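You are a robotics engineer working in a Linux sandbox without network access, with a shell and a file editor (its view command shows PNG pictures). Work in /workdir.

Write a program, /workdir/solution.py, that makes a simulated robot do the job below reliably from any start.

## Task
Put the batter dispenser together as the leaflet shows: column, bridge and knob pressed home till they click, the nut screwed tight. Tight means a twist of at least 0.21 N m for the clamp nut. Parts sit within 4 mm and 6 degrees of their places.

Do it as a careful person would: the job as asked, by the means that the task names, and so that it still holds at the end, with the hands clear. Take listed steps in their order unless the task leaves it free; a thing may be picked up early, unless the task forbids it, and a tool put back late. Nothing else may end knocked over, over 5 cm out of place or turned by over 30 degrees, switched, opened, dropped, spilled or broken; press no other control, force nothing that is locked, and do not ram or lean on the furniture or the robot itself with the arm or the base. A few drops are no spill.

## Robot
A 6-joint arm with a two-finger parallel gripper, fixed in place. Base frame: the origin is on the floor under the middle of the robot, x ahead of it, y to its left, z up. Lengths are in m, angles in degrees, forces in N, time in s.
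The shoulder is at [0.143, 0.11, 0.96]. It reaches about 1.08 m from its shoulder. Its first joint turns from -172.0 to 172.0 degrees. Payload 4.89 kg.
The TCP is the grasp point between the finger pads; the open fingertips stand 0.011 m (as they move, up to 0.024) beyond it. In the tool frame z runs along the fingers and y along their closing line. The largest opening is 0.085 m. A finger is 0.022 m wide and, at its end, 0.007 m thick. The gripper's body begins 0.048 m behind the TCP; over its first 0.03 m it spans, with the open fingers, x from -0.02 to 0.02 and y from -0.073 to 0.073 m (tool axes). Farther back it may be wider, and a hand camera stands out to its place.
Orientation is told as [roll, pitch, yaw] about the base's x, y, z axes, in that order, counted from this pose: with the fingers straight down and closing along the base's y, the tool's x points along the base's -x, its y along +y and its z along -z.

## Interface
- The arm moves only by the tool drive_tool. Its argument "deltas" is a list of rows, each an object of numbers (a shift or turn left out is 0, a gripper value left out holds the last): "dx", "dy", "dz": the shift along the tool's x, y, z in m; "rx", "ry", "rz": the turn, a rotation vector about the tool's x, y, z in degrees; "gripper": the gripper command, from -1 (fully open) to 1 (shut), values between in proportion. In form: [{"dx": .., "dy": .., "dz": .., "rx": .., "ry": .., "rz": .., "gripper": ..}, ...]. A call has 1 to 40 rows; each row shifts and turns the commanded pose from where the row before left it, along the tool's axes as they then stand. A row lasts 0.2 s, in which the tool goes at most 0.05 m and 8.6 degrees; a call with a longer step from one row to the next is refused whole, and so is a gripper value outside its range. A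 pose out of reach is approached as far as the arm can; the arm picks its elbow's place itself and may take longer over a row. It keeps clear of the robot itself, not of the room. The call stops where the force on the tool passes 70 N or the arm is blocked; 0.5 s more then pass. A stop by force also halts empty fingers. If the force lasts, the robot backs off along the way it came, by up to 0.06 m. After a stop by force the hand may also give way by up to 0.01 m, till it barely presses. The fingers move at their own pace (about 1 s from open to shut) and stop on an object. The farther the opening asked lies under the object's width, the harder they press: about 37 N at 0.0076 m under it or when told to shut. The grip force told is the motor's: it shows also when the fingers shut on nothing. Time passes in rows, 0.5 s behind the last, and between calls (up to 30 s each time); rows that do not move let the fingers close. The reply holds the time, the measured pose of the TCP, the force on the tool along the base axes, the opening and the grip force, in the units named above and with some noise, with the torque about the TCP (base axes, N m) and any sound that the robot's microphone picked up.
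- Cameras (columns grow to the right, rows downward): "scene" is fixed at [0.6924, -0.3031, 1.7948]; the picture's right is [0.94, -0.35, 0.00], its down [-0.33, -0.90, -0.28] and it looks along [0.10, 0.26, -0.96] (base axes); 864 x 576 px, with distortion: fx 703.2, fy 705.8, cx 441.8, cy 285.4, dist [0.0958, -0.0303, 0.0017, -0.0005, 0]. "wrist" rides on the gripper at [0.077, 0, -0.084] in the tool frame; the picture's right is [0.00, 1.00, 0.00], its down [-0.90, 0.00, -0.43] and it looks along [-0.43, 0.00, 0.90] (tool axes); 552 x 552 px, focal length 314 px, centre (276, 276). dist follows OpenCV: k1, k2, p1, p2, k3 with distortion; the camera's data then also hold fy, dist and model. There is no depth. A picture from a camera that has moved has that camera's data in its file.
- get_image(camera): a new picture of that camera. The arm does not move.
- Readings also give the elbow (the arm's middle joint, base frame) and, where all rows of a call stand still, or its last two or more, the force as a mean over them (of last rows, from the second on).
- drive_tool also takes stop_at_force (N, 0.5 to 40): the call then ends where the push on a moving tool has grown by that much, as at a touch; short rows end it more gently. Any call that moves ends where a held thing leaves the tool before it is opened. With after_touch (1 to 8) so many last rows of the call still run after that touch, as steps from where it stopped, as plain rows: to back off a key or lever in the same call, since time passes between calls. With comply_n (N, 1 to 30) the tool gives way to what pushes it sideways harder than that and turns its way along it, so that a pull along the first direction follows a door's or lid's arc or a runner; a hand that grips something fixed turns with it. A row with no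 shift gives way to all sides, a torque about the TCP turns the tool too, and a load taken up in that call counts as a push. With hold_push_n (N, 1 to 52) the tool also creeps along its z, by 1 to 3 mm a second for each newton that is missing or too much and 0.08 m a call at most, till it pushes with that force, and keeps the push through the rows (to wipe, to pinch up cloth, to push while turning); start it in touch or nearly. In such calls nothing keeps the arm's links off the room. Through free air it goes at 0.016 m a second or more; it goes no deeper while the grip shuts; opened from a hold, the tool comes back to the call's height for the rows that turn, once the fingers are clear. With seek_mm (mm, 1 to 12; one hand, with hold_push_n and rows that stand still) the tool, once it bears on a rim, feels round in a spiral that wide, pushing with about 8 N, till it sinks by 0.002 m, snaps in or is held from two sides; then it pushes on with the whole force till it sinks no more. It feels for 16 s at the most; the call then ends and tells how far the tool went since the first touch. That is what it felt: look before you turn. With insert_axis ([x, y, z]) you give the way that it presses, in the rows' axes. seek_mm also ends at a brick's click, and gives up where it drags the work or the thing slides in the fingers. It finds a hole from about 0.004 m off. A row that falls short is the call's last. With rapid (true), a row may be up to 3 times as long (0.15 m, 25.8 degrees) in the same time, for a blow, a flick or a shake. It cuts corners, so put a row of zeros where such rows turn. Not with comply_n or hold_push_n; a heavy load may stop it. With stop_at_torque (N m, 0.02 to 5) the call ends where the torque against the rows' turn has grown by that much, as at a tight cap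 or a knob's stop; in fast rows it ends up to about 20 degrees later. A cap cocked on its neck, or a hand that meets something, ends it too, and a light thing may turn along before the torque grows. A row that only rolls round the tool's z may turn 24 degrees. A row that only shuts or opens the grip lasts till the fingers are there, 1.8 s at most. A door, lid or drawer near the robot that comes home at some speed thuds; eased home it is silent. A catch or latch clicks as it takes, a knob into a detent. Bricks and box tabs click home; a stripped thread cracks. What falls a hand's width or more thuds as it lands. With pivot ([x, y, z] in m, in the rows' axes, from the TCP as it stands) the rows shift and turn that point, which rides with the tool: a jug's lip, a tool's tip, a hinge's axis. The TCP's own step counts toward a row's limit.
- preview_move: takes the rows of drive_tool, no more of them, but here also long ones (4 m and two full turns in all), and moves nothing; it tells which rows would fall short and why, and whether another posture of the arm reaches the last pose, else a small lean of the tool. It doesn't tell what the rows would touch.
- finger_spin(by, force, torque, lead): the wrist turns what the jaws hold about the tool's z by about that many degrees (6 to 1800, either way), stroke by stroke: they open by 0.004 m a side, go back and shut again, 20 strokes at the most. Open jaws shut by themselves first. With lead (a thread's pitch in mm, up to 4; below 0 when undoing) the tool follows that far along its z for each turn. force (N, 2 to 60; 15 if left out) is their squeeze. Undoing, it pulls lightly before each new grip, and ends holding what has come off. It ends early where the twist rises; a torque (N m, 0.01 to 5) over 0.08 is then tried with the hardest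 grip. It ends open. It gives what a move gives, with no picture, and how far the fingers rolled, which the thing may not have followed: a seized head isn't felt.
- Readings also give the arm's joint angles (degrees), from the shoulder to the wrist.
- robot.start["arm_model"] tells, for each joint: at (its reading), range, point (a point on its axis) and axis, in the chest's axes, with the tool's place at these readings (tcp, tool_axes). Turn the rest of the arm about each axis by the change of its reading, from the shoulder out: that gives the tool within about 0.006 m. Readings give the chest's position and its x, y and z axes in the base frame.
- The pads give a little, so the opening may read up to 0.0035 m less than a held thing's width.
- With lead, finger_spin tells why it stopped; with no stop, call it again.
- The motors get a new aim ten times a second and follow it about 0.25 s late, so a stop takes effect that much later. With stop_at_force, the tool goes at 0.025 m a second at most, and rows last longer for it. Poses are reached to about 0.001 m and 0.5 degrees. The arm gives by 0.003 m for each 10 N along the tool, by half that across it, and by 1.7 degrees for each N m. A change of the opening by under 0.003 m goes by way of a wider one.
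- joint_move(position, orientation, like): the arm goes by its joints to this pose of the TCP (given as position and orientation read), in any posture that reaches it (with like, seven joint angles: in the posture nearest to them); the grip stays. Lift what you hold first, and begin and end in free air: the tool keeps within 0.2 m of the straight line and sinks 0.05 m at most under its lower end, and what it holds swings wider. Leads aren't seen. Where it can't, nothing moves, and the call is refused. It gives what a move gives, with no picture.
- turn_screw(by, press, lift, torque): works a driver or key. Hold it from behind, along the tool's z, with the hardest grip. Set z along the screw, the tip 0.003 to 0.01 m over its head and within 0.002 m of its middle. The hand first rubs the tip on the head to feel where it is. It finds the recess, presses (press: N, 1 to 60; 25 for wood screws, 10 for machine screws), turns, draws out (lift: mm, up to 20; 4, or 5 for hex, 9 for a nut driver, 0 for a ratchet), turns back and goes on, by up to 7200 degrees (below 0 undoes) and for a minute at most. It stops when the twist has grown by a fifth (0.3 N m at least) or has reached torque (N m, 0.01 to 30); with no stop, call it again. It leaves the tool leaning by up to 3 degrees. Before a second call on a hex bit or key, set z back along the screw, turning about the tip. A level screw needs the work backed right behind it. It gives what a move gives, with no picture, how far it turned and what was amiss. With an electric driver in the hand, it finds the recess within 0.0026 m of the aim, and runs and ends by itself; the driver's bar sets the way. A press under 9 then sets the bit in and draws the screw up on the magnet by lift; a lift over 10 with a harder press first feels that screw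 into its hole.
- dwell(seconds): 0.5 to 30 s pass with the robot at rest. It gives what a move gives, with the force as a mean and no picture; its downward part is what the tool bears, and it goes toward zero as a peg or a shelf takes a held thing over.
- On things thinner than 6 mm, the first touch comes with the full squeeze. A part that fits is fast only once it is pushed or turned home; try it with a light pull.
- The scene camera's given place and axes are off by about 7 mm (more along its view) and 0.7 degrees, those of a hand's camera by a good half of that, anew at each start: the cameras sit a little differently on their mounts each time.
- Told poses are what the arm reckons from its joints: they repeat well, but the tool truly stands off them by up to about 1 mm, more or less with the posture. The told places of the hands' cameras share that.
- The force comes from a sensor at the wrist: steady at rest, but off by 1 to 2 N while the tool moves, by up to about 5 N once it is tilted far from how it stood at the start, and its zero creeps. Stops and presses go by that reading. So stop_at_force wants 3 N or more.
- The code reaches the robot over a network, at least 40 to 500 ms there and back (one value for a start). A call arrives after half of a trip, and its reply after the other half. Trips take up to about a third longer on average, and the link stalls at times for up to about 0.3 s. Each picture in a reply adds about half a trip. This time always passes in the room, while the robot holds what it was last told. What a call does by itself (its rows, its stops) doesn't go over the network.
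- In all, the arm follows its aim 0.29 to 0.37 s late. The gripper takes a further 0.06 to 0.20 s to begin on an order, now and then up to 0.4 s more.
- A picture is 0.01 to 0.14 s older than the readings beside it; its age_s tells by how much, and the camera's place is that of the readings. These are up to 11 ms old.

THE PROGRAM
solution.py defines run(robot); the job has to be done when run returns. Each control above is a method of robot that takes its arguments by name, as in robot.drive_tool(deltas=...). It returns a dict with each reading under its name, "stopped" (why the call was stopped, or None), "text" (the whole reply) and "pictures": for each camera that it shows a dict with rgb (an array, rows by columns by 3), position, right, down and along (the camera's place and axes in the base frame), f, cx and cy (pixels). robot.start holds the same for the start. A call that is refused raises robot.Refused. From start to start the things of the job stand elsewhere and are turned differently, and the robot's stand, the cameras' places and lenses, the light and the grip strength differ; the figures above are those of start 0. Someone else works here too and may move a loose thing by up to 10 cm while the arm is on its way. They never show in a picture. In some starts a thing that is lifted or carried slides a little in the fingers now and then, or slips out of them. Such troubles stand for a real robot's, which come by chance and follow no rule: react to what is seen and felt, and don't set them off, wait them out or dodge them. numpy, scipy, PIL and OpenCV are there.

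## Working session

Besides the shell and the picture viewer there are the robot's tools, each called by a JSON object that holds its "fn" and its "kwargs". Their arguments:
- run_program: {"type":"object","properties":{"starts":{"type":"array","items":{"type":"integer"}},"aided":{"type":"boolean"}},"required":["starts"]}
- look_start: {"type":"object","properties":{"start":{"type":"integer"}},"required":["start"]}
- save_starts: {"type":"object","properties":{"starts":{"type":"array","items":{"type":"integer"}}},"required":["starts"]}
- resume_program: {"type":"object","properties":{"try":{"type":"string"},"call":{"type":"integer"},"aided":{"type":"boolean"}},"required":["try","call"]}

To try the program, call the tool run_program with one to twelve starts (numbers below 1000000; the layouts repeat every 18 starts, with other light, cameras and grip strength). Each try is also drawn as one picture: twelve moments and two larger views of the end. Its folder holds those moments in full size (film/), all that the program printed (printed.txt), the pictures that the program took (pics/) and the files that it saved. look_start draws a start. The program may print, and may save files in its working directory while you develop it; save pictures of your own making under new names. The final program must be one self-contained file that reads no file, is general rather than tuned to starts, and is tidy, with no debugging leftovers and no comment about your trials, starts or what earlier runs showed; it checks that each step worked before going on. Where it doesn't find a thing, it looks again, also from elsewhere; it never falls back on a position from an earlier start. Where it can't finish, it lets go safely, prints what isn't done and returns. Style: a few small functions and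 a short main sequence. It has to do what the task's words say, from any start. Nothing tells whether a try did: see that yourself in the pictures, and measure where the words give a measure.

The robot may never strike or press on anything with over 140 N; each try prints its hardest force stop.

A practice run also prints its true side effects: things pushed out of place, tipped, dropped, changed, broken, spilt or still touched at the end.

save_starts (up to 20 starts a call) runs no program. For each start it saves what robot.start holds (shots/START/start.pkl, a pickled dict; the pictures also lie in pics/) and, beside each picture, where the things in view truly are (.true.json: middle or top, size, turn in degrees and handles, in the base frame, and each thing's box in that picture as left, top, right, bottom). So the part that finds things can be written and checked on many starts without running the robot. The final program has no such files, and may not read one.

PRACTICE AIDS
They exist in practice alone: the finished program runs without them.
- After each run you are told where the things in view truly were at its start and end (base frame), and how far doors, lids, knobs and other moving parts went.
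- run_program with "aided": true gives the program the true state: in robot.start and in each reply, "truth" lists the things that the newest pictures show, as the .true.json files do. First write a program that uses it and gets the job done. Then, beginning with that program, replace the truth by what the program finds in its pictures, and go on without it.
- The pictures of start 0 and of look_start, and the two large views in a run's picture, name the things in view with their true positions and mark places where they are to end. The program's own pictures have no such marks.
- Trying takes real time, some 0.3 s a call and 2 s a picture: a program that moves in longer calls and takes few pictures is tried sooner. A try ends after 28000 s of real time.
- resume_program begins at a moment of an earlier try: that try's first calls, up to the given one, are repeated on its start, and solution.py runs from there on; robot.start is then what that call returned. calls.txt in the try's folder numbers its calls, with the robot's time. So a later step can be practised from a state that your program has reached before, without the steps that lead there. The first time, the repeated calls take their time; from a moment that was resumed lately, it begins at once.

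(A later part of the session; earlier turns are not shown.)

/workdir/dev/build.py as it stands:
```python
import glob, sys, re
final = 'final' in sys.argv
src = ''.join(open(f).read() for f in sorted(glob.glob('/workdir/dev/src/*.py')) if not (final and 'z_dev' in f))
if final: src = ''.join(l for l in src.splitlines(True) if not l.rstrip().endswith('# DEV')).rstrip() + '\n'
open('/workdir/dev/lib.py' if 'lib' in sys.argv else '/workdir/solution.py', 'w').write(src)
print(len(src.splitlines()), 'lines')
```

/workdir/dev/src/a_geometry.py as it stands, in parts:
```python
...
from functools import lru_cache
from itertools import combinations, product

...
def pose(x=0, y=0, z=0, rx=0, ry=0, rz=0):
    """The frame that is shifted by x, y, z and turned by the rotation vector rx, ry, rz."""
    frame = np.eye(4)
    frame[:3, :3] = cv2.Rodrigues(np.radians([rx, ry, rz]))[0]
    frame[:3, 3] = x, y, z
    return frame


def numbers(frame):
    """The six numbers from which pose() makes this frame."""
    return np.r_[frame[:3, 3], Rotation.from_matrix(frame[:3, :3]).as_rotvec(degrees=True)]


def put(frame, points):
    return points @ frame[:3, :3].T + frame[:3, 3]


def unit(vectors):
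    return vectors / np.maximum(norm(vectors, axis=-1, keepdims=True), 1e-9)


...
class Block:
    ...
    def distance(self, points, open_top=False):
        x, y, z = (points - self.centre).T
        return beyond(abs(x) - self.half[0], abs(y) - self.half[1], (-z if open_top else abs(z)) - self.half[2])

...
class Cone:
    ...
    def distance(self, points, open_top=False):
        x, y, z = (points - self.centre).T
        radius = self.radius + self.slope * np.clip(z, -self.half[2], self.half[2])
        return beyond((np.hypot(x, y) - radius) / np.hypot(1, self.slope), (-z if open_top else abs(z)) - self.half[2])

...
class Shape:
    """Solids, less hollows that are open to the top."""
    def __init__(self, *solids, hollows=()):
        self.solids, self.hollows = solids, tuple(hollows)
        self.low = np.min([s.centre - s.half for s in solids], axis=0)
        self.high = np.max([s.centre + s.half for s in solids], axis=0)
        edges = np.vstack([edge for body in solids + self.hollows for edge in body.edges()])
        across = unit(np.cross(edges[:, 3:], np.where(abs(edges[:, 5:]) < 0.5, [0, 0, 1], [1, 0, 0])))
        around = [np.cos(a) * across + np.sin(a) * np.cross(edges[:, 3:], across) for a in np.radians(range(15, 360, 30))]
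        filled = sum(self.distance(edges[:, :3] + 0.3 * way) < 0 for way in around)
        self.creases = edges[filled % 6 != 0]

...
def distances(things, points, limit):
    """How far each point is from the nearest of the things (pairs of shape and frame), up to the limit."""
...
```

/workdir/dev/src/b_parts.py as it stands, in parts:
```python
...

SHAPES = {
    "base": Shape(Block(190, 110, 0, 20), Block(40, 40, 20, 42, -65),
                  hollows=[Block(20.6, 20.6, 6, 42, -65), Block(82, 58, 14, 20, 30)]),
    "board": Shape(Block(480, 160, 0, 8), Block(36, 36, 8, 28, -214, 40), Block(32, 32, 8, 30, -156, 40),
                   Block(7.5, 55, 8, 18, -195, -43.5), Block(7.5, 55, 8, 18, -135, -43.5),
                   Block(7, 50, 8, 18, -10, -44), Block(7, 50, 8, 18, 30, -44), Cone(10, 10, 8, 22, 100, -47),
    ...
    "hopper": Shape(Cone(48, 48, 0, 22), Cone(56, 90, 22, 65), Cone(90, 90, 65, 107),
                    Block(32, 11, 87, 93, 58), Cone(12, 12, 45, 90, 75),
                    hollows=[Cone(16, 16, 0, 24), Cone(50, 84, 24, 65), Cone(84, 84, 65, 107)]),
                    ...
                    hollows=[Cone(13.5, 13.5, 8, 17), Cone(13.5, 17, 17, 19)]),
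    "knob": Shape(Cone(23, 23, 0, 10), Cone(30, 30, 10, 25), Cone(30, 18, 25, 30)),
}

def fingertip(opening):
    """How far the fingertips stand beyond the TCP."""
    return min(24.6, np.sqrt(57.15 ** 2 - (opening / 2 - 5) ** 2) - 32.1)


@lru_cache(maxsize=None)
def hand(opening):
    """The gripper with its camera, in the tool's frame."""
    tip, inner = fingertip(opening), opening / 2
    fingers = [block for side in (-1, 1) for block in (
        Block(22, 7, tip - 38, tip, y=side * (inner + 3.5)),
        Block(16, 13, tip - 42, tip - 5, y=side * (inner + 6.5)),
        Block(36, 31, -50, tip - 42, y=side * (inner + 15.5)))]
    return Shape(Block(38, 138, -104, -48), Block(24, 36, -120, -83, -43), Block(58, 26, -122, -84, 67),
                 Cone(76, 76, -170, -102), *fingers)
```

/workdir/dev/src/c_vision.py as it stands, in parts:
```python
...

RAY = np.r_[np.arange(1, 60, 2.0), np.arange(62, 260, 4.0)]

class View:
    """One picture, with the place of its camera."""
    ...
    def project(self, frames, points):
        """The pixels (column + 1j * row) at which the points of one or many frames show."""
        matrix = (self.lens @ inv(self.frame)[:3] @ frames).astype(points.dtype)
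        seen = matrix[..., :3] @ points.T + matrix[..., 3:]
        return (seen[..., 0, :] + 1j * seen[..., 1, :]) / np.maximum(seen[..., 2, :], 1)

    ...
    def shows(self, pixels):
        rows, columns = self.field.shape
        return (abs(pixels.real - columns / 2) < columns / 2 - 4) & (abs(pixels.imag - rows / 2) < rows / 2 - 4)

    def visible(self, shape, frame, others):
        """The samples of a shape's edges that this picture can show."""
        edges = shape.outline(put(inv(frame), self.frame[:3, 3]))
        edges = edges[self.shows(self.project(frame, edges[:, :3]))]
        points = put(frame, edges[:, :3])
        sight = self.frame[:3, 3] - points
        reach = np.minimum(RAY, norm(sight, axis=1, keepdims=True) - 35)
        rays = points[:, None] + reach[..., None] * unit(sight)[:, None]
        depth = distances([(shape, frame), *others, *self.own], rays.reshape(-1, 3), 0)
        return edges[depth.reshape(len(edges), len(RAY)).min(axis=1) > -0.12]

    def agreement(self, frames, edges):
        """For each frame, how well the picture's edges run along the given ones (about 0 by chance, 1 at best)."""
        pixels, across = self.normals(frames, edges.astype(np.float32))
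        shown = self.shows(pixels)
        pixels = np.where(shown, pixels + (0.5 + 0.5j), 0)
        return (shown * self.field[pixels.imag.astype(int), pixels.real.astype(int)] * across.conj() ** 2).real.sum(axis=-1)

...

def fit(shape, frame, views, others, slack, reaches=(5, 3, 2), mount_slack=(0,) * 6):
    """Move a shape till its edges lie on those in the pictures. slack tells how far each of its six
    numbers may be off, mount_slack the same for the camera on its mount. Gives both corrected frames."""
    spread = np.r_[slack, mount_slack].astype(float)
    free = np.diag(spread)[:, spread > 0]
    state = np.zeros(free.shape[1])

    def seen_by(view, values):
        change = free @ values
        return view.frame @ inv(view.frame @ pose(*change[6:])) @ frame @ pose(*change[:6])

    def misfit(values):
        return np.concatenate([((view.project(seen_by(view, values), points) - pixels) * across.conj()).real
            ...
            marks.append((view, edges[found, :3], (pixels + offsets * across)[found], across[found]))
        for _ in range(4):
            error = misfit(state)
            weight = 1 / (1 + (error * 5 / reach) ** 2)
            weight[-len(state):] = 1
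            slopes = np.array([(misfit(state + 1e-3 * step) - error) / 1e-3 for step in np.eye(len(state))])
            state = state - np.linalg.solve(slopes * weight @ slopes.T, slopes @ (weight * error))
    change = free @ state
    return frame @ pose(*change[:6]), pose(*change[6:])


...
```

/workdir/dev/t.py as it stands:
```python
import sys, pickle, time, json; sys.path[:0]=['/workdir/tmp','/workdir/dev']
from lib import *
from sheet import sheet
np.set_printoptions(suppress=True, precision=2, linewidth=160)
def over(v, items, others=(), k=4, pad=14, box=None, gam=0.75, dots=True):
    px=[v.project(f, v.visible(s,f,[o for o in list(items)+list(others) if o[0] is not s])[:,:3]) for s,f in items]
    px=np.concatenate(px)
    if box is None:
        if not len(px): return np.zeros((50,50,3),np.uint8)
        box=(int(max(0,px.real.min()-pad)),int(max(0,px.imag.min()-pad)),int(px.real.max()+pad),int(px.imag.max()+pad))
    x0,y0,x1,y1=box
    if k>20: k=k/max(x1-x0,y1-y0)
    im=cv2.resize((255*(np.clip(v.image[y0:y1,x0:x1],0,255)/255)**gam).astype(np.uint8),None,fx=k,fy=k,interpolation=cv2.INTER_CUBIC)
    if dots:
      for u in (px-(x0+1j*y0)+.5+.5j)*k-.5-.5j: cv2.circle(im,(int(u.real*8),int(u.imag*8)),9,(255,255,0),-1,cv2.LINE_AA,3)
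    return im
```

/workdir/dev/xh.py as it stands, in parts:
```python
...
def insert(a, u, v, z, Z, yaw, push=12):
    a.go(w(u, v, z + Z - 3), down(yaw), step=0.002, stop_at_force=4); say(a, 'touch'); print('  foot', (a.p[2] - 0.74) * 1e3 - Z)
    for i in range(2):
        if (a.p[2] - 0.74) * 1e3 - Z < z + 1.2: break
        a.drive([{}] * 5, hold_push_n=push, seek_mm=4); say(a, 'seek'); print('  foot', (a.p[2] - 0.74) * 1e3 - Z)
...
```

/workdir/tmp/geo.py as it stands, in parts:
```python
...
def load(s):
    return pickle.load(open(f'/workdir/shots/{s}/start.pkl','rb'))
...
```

View /workdir/tmp/a.png

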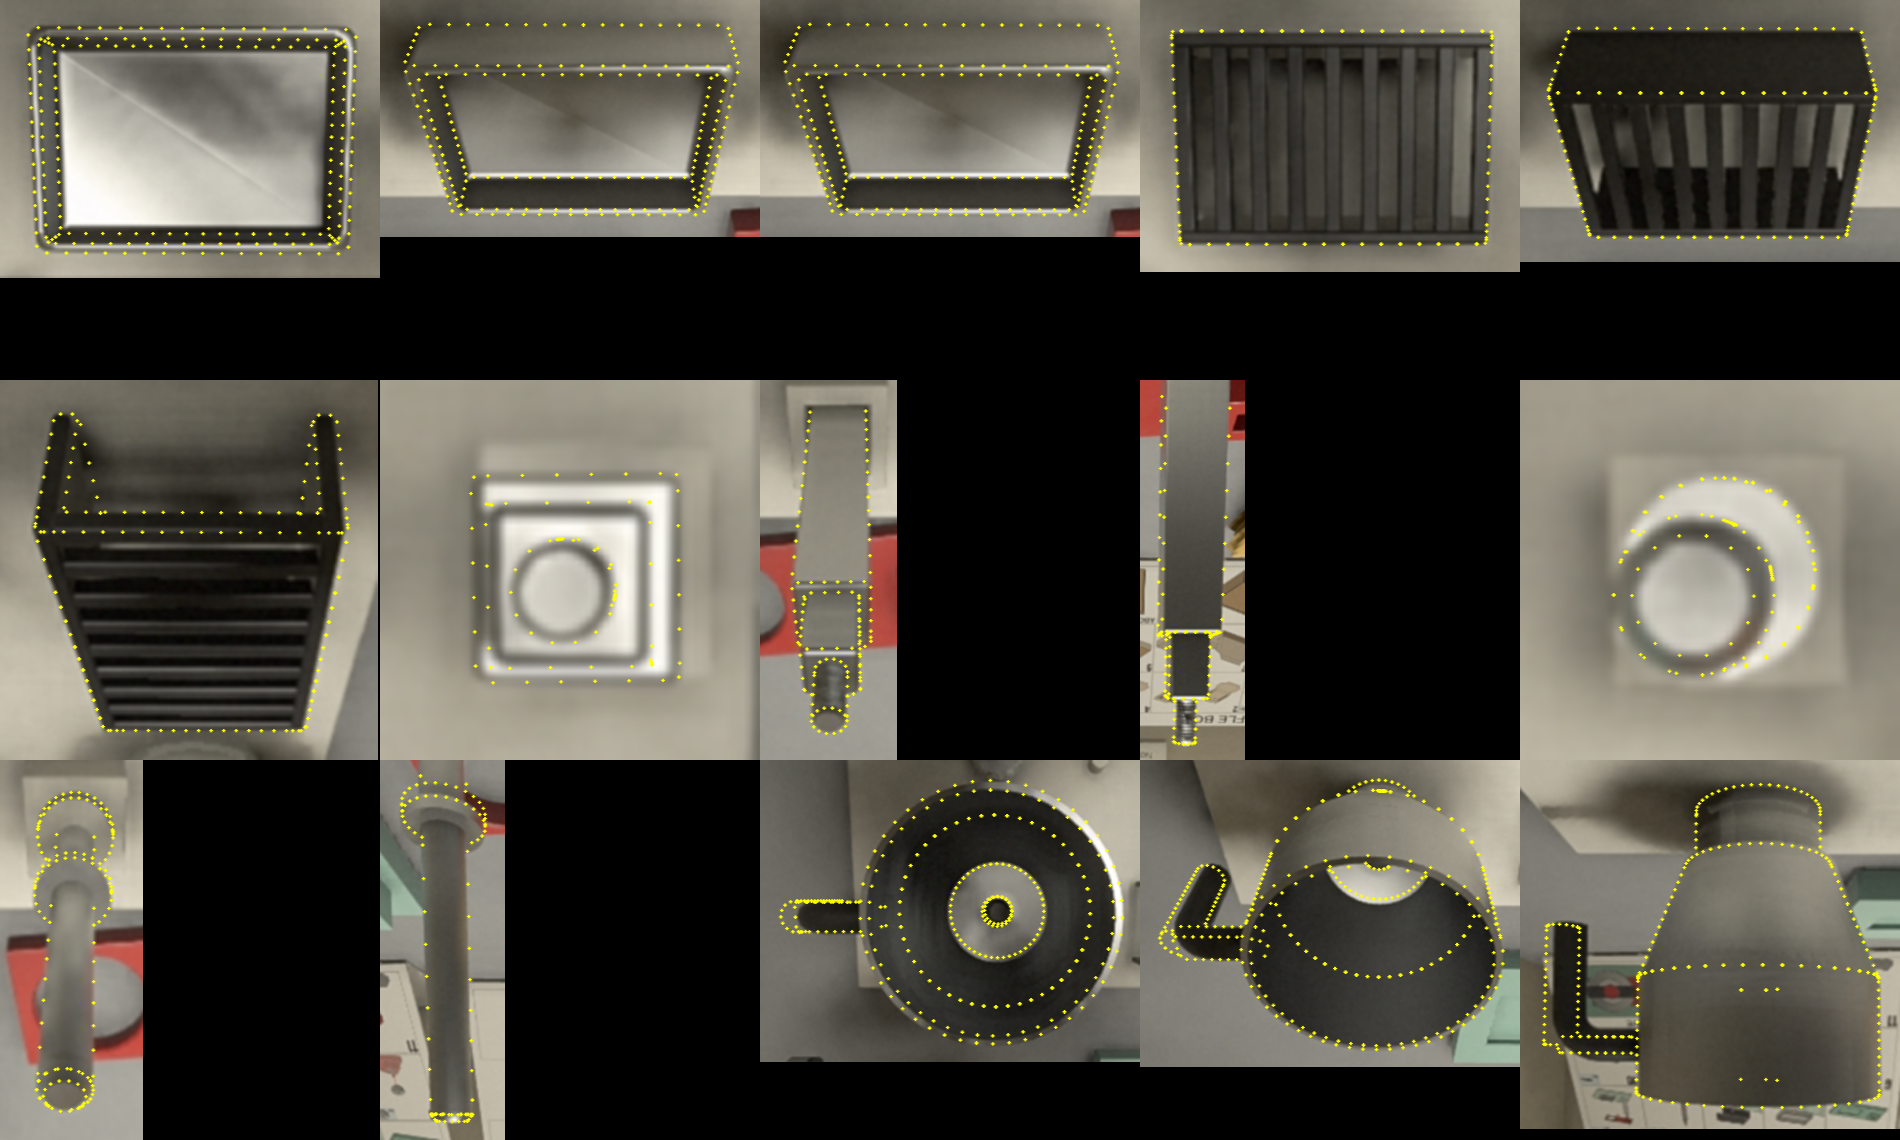

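View /workdir/tmp/b.png

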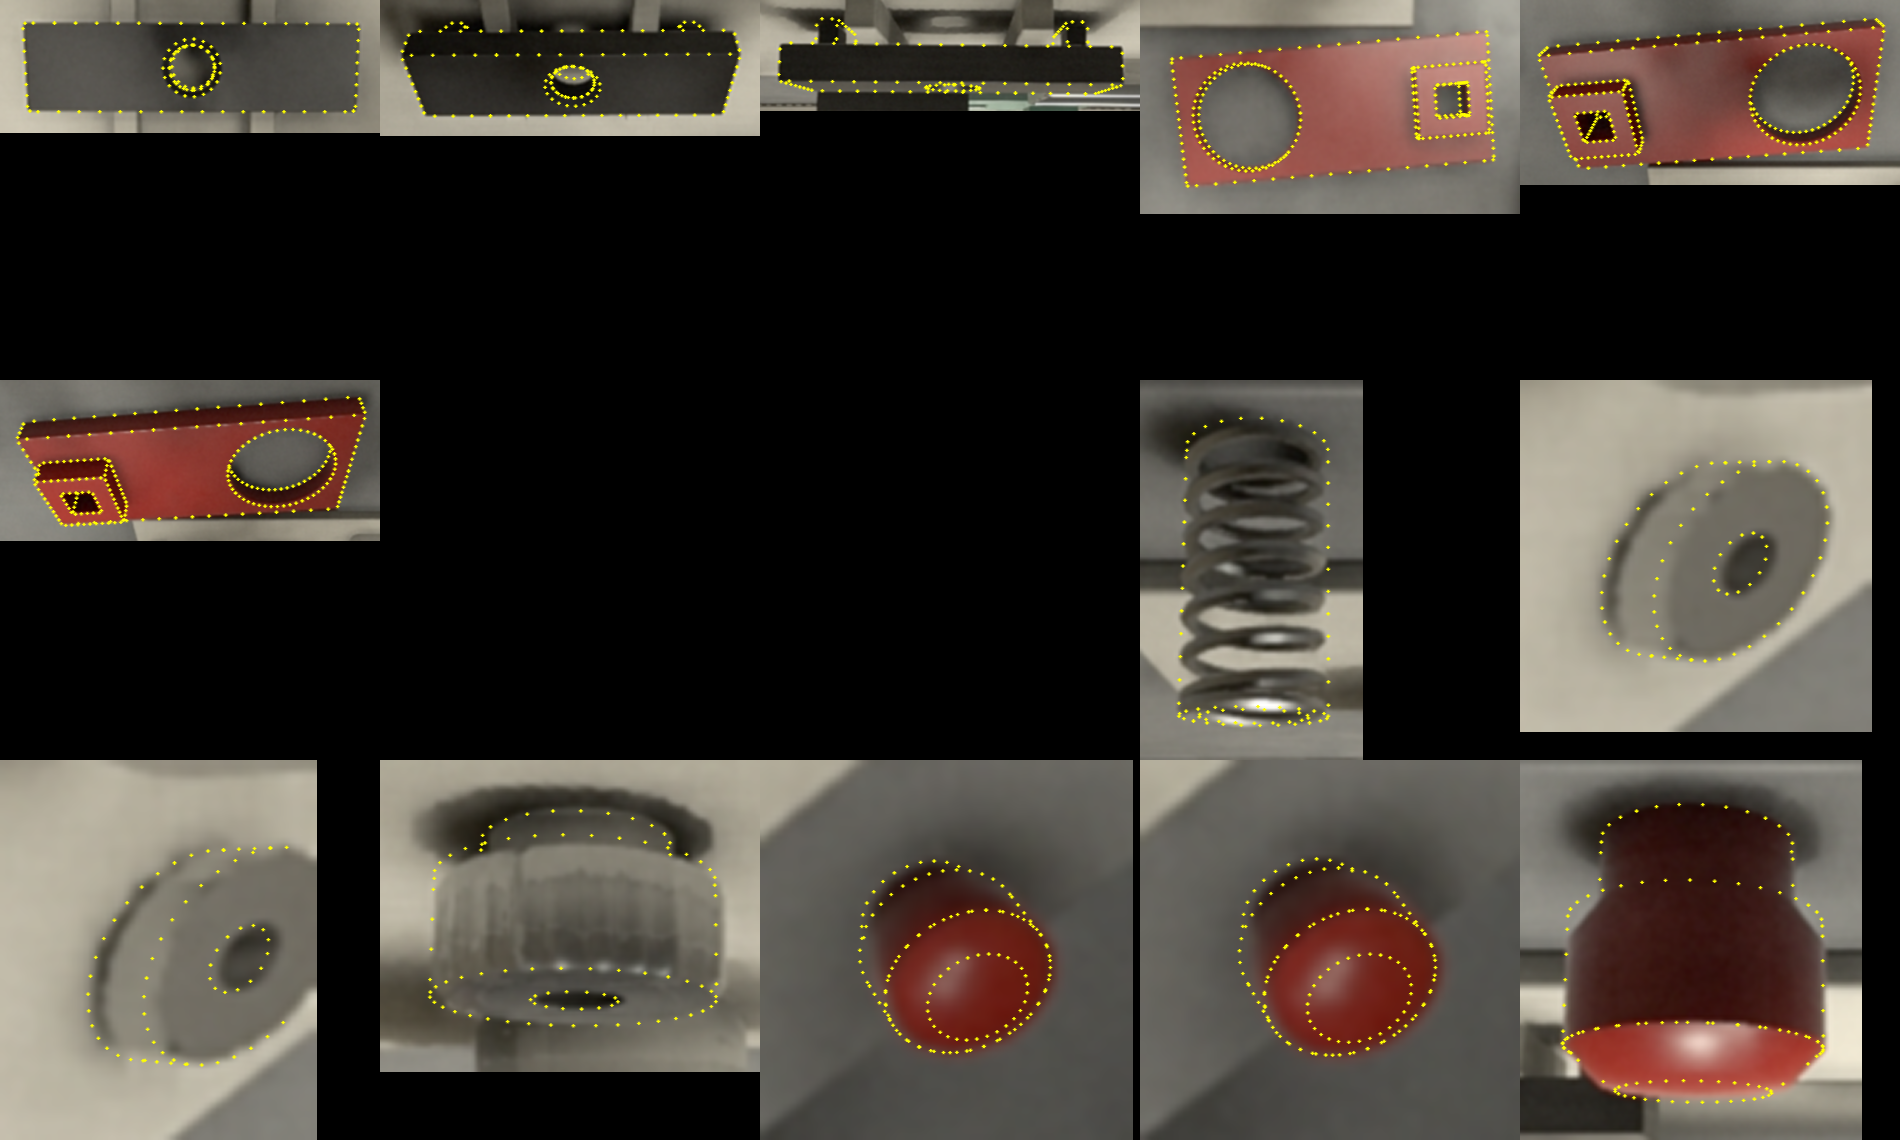

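```bash
cd /workdir; python - <<'E'
import re
p='dev/src/a_geometry.py'; s=open(p).read()
s=s.replace("for a in np.radians(range(15, 360, 30))]","for a in np.radians(range(5, 360, 10))]").replace("edges[filled % 6 != 0]","edges[(filled % 36 != 0) & (abs(filled - 18) > 3)]")
s=s.replace("from itertools import combinations, product","from itertools import combinations, pairwise, product")
open(p,'w').write(s)
p='dev/src/b_parts.py'; s=open(p).read()
s=s.replace("Block(32, 11, 87, 93, 58), Cone(12, 12, 45, 90, 75)","Block(30, 11, 87, 93, 59), Cone(12, 12, 45, 90, 71)")
s=s.replace("Cone(23, 23, 0, 10), Cone(30, 30, 10, 25), Cone(30, 18, 25, 30)","Cone(23, 23, 0, 8), Cone(23, 30, 8, 13), Cone(30, 30, 13, 25), Cone(30, 19, 25, 29), Cone(19, 6, 29, 30)")
s=s.replace('''SHAPES = {
''','''SHAPES = {
    "bench": Shape(Block(3000, 2000, -40, 0), Block(3000, 200, 0, 280, y=480)),
''')
s=s.replace('''def fingertip(''','''# seat: its place in the base's frame; guide: the part that it goes into or over; entry: how far it has to come down
# there; symmetry: the turn that leaves it as it was; width, band: the size and the heights of what the fingers take
# hold of; grips: where they may do so, closing along y; home: its own place on the draining board, if it has one.
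Part = namedtuple("Part", "seat guide entry symmetry width band grips home")
ACROSS = [pose(rz=turn) for turn in (0, 180)]
SQUARE = [pose(rz=turn) for turn in range(0, 360, 90)]
ROUND = [pose(rz=turn) for turn in range(0, 360, 15)]
RIM = [pose(rz=turn) @ pose(y=43.5) @ side for turn in range(-45, 226, 15) for side in ACROSS]
PARTS = {
    "pan": Part(pose(30, 0, 14), "base", 6, 180, 56, (8, 18), ACROSS, pose(-70, 40, 8)),
    "grate": Part(pose(30, 0, 18), "pan", 14, 180, 48, (16.5, 26), ACROSS, pose(40, 40, 8)),
    "column": Part(pose(-65, 0, 6), "base", 36, 90, 20, (104, 130), SQUARE, pose(-214, 40, 8)),
    "arm": Part(pose(-11.5, 0, 136), "column", 40, 360, 32, (14, 24), [pose(-53.5) @ g for g in SQUARE], None),
    "nut": Part(pose(-65, 0, 167.8), "column", 8, 15, 28, (3.5, 16), ROUND, None),
    "hopper": Part(pose(30, 0, 126), "arm", 50, 360, 5, (81, 107), RIM, pose(155, 33, 8)),
    "rod": Part(pose(30, 0, 132), "hopper", 101, 15, 12, (104, 140), ROUND, pose(-156, 40, 12)),
    "spring": Part(pose(30, 0, 193), "rod", 79, 15, 19, (14, 36), ROUND, None),
    "bridge": Part(pose(30, 0, 225), "rod", 39, 180, 26, (9, 19), ACROSS, pose(10, -44, 10)),
    "knob": Part(pose(30, 0, 260), "rod", 12, 15, 30, (9, 25), ROUND, None),
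}
CLICKING = ("column", "bridge", "knob")
NUT_SEAT = pose(-65, 0, 160)


def fingertip(''')
s+='''@lru_cache(maxsize=None)
def skin(shape):
    """Points spread over the surface of a shape."""
    grids = [np.meshgrid(*(np.linspace(c - h, c + h, int(h / 3.5) + 2) for c, h in zip(solid.centre, solid.half)))
             for solid in shape.solids]
    points = np.vstack([np.reshape(grid, (3, -1)).T for grid in grids] + [shape.creases[:, :3]])
    return points[abs(shape.distance(points)) < 1]


'''
open(p,'w').write(s)

p='dev/src/c_vision.py'; s=open(p).read()
s=s.replace('''def fit(shape, frame, views, others, slack, reaches=(5, 3, 2), mount_slack=(0,) * 6):
    """Move a shape till its edges lie on those in the pictures. slack tells how far each of its six
    numbers may be off, mount_slack the same for the camera on its mount. Gives both corrected frames."""
''','''def fit(shape, frame, views, others, slack, reaches=(4, 3, 2), pivot=None, mount_slack=(0,) * 6):
    """Move a shape till its edges lie on those in the pictures. slack tells how far it may be off in each of the six
    numbers about the pivot, mount_slack the same for the camera on its mount. Gives its frame and the camera's shift."""
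    pivot = frame if pivot is None else pivot
    placed = inv(pivot) @ frame
''')
s=s.replace("@ frame @ pose(*change[:6])\n","@ pivot @ pose(*change[:6]) @ placed\n").replace("return frame @ pose(*change[:6]), pose","return pivot @ pose(*change[:6]) @ placed, pose")
s=s.replace('''    def visible(self''','''    def tinted(self, points, tint):
        """Which of the points show with one colour channel clearly above another."""
        pixels = self.project(np.eye(4), points)
        shown = self.shows(pixels)
        pixels = np.where(shown, pixels, 0)
        ratio = (self.image[..., tint[0]] + 5) / (self.image[..., tint[1]] + 5)
        return shown & (ratio[pixels.imag.astype(int), pixels.real.astype(int)] > tint[2] * np.median(ratio))

    def visible(self''')
s+='''def likeliest(shape, frames, views, others):
    """Of many frames that lie near each other, the one that agrees best with the pictures, after its score."""
    samples = [(view, view.visible(shape, frames[len(frames) // 2], others)) for view in views]
    scores = sum(view.agreement(frames, edges) for view, edges in samples) / (sum(len(e) for _, e in samples) + 40)
    return scores.max(), frames[scores.argmax()]


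def spread(frame, spots):
    """Copies of a frame, moved to each of the spots."""
    frames = np.tile(frame, (len(spots), 1, 1))
    frames[:, :3, 3] = spots
    return frames


def grid(xs, ys, zs=(0,)):
    return np.stack(np.meshgrid(xs, ys, zs), axis=-1).reshape(-1, 3).astype(float)


def sweep(name, spots, turns, views):
    """The likeliest frames of a thing that stands upright on one of the spots, best first."""
    if name in TINTS:
        spots = spots[np.any([view.tinted(spots + (0, 0, 15), TINTS[name]) for view in views], axis=0)]
    tiles = np.floor(spots[:, :2] / 70) @ (1, 1000)
    found = [likeliest(SHAPES[name], spread(pose(rz=turn), spots[tiles == tile]), views, [])
             for tile in np.unique(tiles) for turn in turns]
    return [frame for _, frame in sorted(found, key=lambda pair: -pair[0])]


'''
s=s.replace("RAY = np.r_","TINTS = {\"base\": (1, 0, 1.1), \"arm\": (0, 1, 1.25), \"knob\": (0, 1, 1.25)}\nRAY = np.r_")
s=s.replace("    spread = np.r_[slack, mount_slack].astype(float)\n    free = np.diag(spread)[:, spread > 0]","    sizes = np.r_[slack, mount_slack].astype(float)\n    free = np.diag(sizes)[:, sizes > 0]")
open(p,'w').write(s)
E
cat > dev/src/d_arm.py <<'E'
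# ---------------------------------------------------------------- moving

SHOULDER = np.array([60, 0, 960])
UPPER_ARM, FOREARM, WRIST_ASIDE, WRIST_BACK, TOOL_LENGTH, LINK_RADIUS = 425, 392, 134, 100, 242, 46
STRETCH, ROLL = 806, 166
DOWN = pose(ry=180)
CAMERA, SIGHT = np.array([77, 0, -84]), np.array([-0.43, 0, 0.90])
Posture = namedtuple("Posture", "stretch bearing roll links")


class Trouble(Exception):
    """Something did not go as it should."""


def posture(tool):
    """How the arm stands for a pose of the tool: shoulder to wrist, first and last joint, and points along its links."""
    axis = tool[:3, 2]
    wrist = tool[:3, 3] - TOOL_LENGTH * axis - SHOULDER
    bearing = np.arctan2(wrist[1], wrist[0]) - np.arcsin(min(1, WRIST_ASIDE / norm(wrist[:2])))
    side = np.array([-np.sin(bearing), np.cos(bearing), 0])
    knuckle = wrist + WRIST_BACK * unit(np.cross(side, axis))
    end = knuckle - WRIST_ASIDE * side
    along = min(UPPER_ARM, (UPPER_ARM ** 2 - FOREARM ** 2 + end @ end) / (2 * norm(end)))
    elbow = along * unit(end) + np.sqrt(UPPER_ARM ** 2 - along ** 2) * np.cross(unit(end), side)
    joints = [wrist + 100 * axis, wrist - 20 * axis, wrist, knuckle, knuckle + 20 * side, end - 20 * side, end, elbow]
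    links = SHOULDER + np.vstack([np.linspace(a, b, int(norm(b - a) / 25) + 2) for a, b in pairwise(joints)])
    return Posture(norm(end), np.degrees(bearing), np.degrees(np.arctan2(*side @ tool[:3, :2])), links)


def clearance(tool, points, things, limit=30):
    """The gap between the things and the arm with the given points on its tool; far below 0 if it can't get there."""
    stands = posture(tool)
    if stands.stretch > STRETCH + 1 or abs(stands.roll) > ROLL + 6:
        return -100
    return min(distances(things, put(tool, points), limit).min(),
               distances(things, stands.links, limit + LINK_RADIUS).min() - LINK_RADIUS)


def drawn_in(tool):
    """The pose, moved toward the robot as far as is needed to reach it."""
    while (excess := posture(tool).stretch - STRETCH) > 0.5:
        tool = pose(*unit(SHOULDER[:2] - tool[:2, 3]) * excess) @ tool
    return tool


def coordinates(tool):
    """Position, tilt and turn of the tool, counted so that the last joint stays in range between any two poses."""
    stands = posture(tool)
    _, _, z, w = Rotation.from_matrix((tool @ DOWN)[:3, :3]).as_quat()
    about = stands.bearing - stands.roll
    turn = about + (2 * np.degrees(np.arctan2(z, w)) - about + 180) % 360 - 180
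    return np.r_[numbers(tool @ DOWN @ pose(rz=-turn))[:5], turn]


def leg(start, goal, step):
    """The poses along a straight way, one for each row."""
    a, b = coordinates(start), coordinates(goal)
    count = int(max(norm((b - a)[:3]) / step, (norm((b - a)[3:5]) + abs(b - a)[5]) / 7.5)) + 1
    return [pose(*c[:5]) @ pose(rz=c[5]) @ DOWN for c in np.linspace(a, b, count + 1)[1:]]


def route(start, goal, points, things):
    """The lowest way up, across and down that keeps clear of the things."""
    options = []
    for height in np.arange(min(start[2, 3], goal[2, 3]), 1300, 30):
        corners = [drawn_in(pose(z=max(0, height - end[2, 3])) @ end) for end in (start, goal)]
        legs = [[drawn_in(f) for f in leg(a, b, 30)] for a, b in pairwise([start, *corners, goal])]
        up, across, down = (min(clearance(f, points, things) for f in frames) for frames in legs)
        options.append((min(up + 22, across, down + 22), [f for frames in legs for f in frames + frames[-1:]]))
        if options[-1][0] >= 22:
            break
    gap, frames = max(options, key=lambda option: option[0])
    if gap < 8:
        raise Trouble("there is no clear way")
    return frames


class Arm:
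    """The robot, with what it knows of the things around it."""

    def __init__(self, robot):
        self.robot = robot
        self.places = {}
        self.built = ["base"]
        self.held, self.in_hand = None, None
        self.mount = pose()
        self.clicks = 0
        self.read(robot.start)

    def read(self, reply):
        self.reply = reply
        self.tool = pose(*np.multiply(reply["position"], 1000))
        self.tool[:3, :3] = Rotation.from_euler("xyz", reply["orientation"], degrees=True).as_matrix() @ DOWN[:3, :3]
        self.opening = round(1000 * reply["opening"])
        heard = str(reply.get("heard", ""))
        self.clicks += heard.count("snap") - heard.count("pop")
        dev_reply(self)  # DEV

    def things(self, *left_out):
        return [(SHAPES[name], frame) for name, frame in self.places.items() if name not in (self.held, *left_out)]

    def send(self, rows, **options):
        """Run the rows; tells why they were stopped, if they were."""
        for first in range(0, len(rows), 40):
            self.read(self.robot.drive_tool(deltas=rows[first:first + 40], **options))
            if self.reply["stopped"]:
                break
        return self.reply["stopped"]

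    def follow(self, frames, rest=0, **options):
        steps = [numbers(inv(a) @ b) / (1000, 1000, 1000, 1, 1, 1) for a, b in pairwise([self.tool, *frames])]
        rows = [dict(zip(("dx", "dy", "dz", "rx", "ry", "rz"), step.tolist())) for step in steps]
        return self.send(rows + [{}] * rest, **options)

    def move(self, goal, step=12, rest=0, **options):
        return self.follow(leg(self.tool, goal, step), rest, **options)

    def travel(self, goal):
        points = skin(hand(self.opening))
        if self.held:
            points = np.vstack([points, put(self.in_hand, skin(SHAPES[self.held]))])
        if self.follow(route(self.tool, goal, points, self.things()), rest=2):
            raise Trouble(f"the arm was stopped on its way: {self.reply['stopped']}")

    def grip(self, opening):
        self.send([{"gripper": 1 - 2 * min(opening, 85) / 85}])

    def look(self):
        view = View(self.robot.get_image(camera="wrist")["pictures"]["wrist"], [(hand(self.opening), self.tool)])
        view.frame = view.frame @ self.mount
        return view

    def look_at(self, point, distance, turn=0, lean=0):
        """A picture of the point, with the hand turned and leaning away from the robot by at least so much."""
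        outward = pose(rz=np.degrees(np.arctan2(*(point - SHOULDER)[1::-1])))
        for farther, more in product((0, 50, 100, 150), range(0, 56, 5)):
            tool = outward @ pose(ry=-lean - more) @ pose(rz=turn) @ DOWN
            tool[:3, 3] = point - tool[:3, :3] @ (CAMERA + (distance + farther) * SIGHT)
            if clearance(tool, skin(hand(self.opening)), self.things()) >= 28:
                self.travel(tool)
                return self.look()
        raise Trouble("there is no place to look from")


E
cat > dev/src/f_plan.py <<'E'
# ---------------------------------------------------------------- choosing a grip

BACK, LIFT, HOVER, SLACK = 70, 32, 12, 14
LEANS = (0, 7, 14, 21, 28, 35, 42, 48)


def grasp(grip, width, band, lean):
    """The tool's frame for a grip, leaning about the closing line, with no corner of a fingertip below the band."""
    inset = min(13, (band[1] - band[0]) / 2)
    height = band[0] + inset * np.cos(np.radians(lean)) + 11 * abs(np.sin(np.radians(lean)))
    return grip @ pose(z=height, ry=lean) @ DOWN @ pose(z=inset - fingertip(width))


def room(tool, width, rise, own, others):
    """How much room the hand has to come to a grip on the thing `own`, and to rise from there; below 0 if none."""
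    shut, wide = skin(hand(width)), skin(hand(width + SLACK))
    if abs(posture(tool).roll) > ROLL or posture(pose(z=rise + 5) @ tool).stretch > STRETCH:
        return -1
    checks = [(tool @ pose(z=-back), wide, [own] + others) for back in (0, BACK + 5, 25, 50)]
    checks += [(pose(z=up) @ tool, shut, others) for up in (0, rise / 2, rise)]
    if any(clearance(*check, limit=2) < 0.7 for check in checks):
        return -1
    return clearance(tool @ pose(z=-12), wide, others, limit=12)


def plan(arm, name):
    """The grip with the least lean that has room both at the part and at its seat. Gives it, and the seat to go with it."""
    part, start, others = PARTS[name], arm.places[name], arm.things(name)
    options, at_seat = [], {}
    for lean in LEANS:
        for grip, side in product(part.grips, {lean, -lean}):
            tool = grasp(grip, part.width, part.band, side)
            here = room(start @ tool, part.width, LIFT, (SHAPES[name], start), others)
            for turn in range(0, 360, part.symmetry) if here > 0 else ():
                seat = arm.places["base"] @ part.seat @ pose(rz=turn)
                key = tuple(np.round(seat @ tool, 2).ravel())
                if key not in at_seat:
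                    at_seat[key] = room(seat @ tool, part.width, part.entry + HOVER, (SHAPES[name], seat), others)
                if at_seat[key] > 0:
                    rolls = abs(posture(start @ tool).roll) + abs(posture(seat @ tool).roll)
                    options.append((min(here, 9) + min(at_seat[key], 9) - lean / 7 - rolls / 400, tool, turn))
        if options and max(option[0] for option in options) > 17 - lean / 7:
            break
    if not options:
        raise Trouble(f"there is no way to grip the {name}")
    return max(options, key=lambda option: option[0])[1:]


E
cat > dev/src/z_dev.py <<'E'
def dev_reply(arm): pass
E
python dev/build.py lib
cat > tmp/p1.py <<'E'
import sys; sys.path.insert(0,'/workdir/dev')
from t import *
NAMES={'drip pan':'pan','drip grate':'grate','ring arm':'arm','batter hopper':'hopper','plunger rod':'rod','return spring':'spring','stand column':'column','clamp nut':'nut','guide bridge':'bridge','plunger knob':'knob','draining board':'board'}
class R: pass
for n in (map(int,sys.argv[1:]) if len(sys.argv)>1 else range(18)):
    r=R(); r.start=pickle.load(open(f'shots/{n}/start.pkl','rb'))
    T={NAMES[t['name']]:t for f in ('scene','wrist') for t in json.load(open(f'shots/{n}/pics/000_{f}.true.json'))['things'] if t['name'] in NAMES}
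    a=Arm(r); B=pose(*np.array(T['board']['centre'][:2])*1000,740,0,0,-45)
    a.places={'bench':B,'board':B,'base':B@pose(0,175)}
    for k,p in PARTS.items():
        if p.home is not None: a.places[k]=B@p.home
        elif k in T:
            t=T[k]; c=np.array(t['centre'])*1000
            a.places[k]=pose(*c,0,0,t['yaw'])@pose(z=-t['size'][2]*500)
            if k=='arm' and t['tilt']>3: a.places[k][2,3]=760
    out=[]; t0=time.time()
    for k,p in PARTS.items():
        if k in a.places:
            try:
                g,turn=plan(a,k); s=a.places['base']@p.seat@pose(rz=turn)
                lean=np.degrees(np.arccos(min(1,-g[2,2])))
                out.append(f"{k} {lean:.0f}/{room(a.places[k]@g,p.width,LIFT,(SHAPES[k],a.places[k]),a.things(k)):.0f},{room(s@g,p.width,p.entry+HOVER,(SHAPES[k],s),a.things(k)):.0f}"+(f't{turn}' if p.symmetry>15 and turn else ''))
            except Trouble as e: out.append(f'{k} NONE')
        a.places[k]=a.places['base']@(NUT_SEAT if k=='nut' else p.seat)
    print(n,' | '.join(out),round(time.time()-t0),flush=True)
E
python tmp/p1.py
```

```text
551 lines
0 pan 0/12,12t180 | grate 0/12,12 | column 0/12,12 | arm 0/12,12 | nut 14/12,12 | hopper 0/12,12 | rod 0/12,12 | spring 0/12,9 | bridge 0/12,12 | knob 7/12,12 4Traceback (most recent call last):
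  File "/workdir/tmp/p1.py", line 8, in <module>
    a=Arm(r); B=pose(*np.array(T['board']['centre'][:2])*1000,740,0,0,-45)
                               ~^^^^^^^^^
KeyError: 'board'
```

```bash
cd /workdir; python - <<'E'
p='tmp/p1.py'; s=open(p).read()
s=s.replace("a=Arm(r); B=pose(*np.array(T['board']['centre'][:2])*1000,740,0,0,-45)","a=Arm(r); B=pose(*np.array(T['grate']['centre'][:2])*1000,740,0,0,-45)@pose(-40,-40)")
open(p,'w').write(s)
E
python tmp/p1.py
```

```text
0 pan 0/12,12t180 | grate 0/12,12 | column 0/12,12 | arm 0/12,12 | nut 14/12,12 | hopper 0/12,12 | rod 0/12,12 | spring 0/12,9 | bridge 0/12,12 | knob 7/12,12 5
1 pan 0/12,12t180 | grate 0/12,12 | column 0/12,12 | arm 0/12,12 | nut 28/12,12 | hopper 0/12,12 | rod 14/12,12 | spring 14/12,9 | bridge 14/12,11 | knob 14/12,12 7
2 pan 0/12,12t180 | grate 0/12,12 | column 0/12,12 | arm 0/12,12 | nut 0/10,12 | hopper 0/12,12 | rod 14/12,12 | spring 7/12,8 | bridge 7/12,11 | knob 7/12,12 5
3 pan 0/12,12t180 | grate 0/12,12 | column 0/12,12 | arm 0/12,12 | nut 21/12,12 | hopper 7/12,12 | rod 21/12,12 | spring 28/12,7 | bridge 14/12,11 | knob 14/12,12 7
4 pan 7/12,12t180 | grate 7/12,12 | column 0/12,12 | arm 0/12,12 | nut 7/12,12 | hopper 14/12,12 | rod 21/12,12 | spring 21/12,8 | bridge 28/12,11 | knob 21/12,12 10
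5 pan 0/12,12t180 | grate 0/12,12 | column 0/12,12 | arm 0/12,12 | nut 0/12,12 | hopper 0/12,12 | rod 0/12,12 | spring 0/12,9 | bridge 0/12,12 | knob 0/12,12 4
6 pan 0/12,12t180 | grate 0/12,12 | column 0/12,12 | arm 0/12,12 | nut 0/10,12 | hopper 0/12,12 | rod 0/12,12 | spring 0/12,9 | bridge 0/12,12 | knob 0/12,12 4
7 pan 0/12,12t180 | grate 0/12,12 | column 0/12,12 | arm 0/12,12 | nut 0/12,12 | hopper 0/12,12 | rod 0/12,12 | spring 0/12,9 | bridge 0/12,12 | knob 0/12,12 4
8 pan 0/12,12t180 | grate 0/12,12 | column 0/12,12 | arm 0/12,12 | nut 0/12,12 | hopper 0/12,12 | rod 0/12,12 | spring 0/12,9 | bridge 0/12,12 | knob 0/12,12 4
9 pan 0/12,12t180 | grate 0/12,12 | column 0/12,12 | arm 0/12,12 | nut 0/12,12 | hopper 0/12,12 | rod 0/12,12 | spring 0/12,9 | bridge 0/12,12 | knob 0/12,12 4
10 pan 21/12,12t180 | grate 21/12,12 | column 7/12,12 | arm 14/12,12 | nut 7/12,12 | hopper 28/12,12 | rod 35/12,12 | spring 28/12,7 | bridge 42/11,12 | knob 28/12,12 11
11 pan 7/12,12t180 | grate 7/12,12 | column 0/12,12 | arm 0/12,12 | nut 7/12,12 | hopper 14/12,12 | rod 21/12,12 | spring 21/12,8 | bridge 28/12,11 | knob 28/12,12 8
12 pan 0/12,12t180 | grate 0/12,12 | column 0/12,12 | arm 0/12,12 | nut 21/12,12 | hopper 0/12,12 | rod 14/12,12 | spring 7/12,8 | bridge 7/12,11 | knob 7/12,12 5
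13 pan 0/12,12t180 | grate 0/12,12 | column 0/12,12 | arm 0/12,12 | nut 0/10,12 | hopper 7/12,12 | rod 21/12,12 | spring 14/12,9 | bridge 21/12,11 | knob 14/12,12 7
14 pan 0/12,12t180 | grate 0/12,12 | column 0/12,12 | arm 0/12,12 | nut 0/12,12 | hopper 0/12,12 | rod 7/12,12 | spring 0/12,9 | bridge 0/12,12 | knob 7/12,12 5
15 pan 0/12,12t180 | grate 0/12,12 | column 0/12,12 | arm 0/12,12 | nut 0/12,12 | hopper 0/12,12 | rod 14/12,12 | spring 7/12,8 | bridge 7/12,11 | knob 7/12,12 6
16 pan 0/12,12t180 | grate 0/12,12 | column 0/12,12 | arm 0/11,12 | nut 0/12,12 | hopper 0/12,12 | rod 0/12,12 | spring 0/12,9 | bridge 0/12,12 | knob 7/12,12 4
17 pan 7/12,12t180 | grate 7/12,12 | column 0/12,12 | arm 0/12,12 | nut 7/12,12 | hopper 14/12,12 | rod 21/12,12 | spring 21/12,8 | bridge 28/12,11 | knob 21/12,12 9
```

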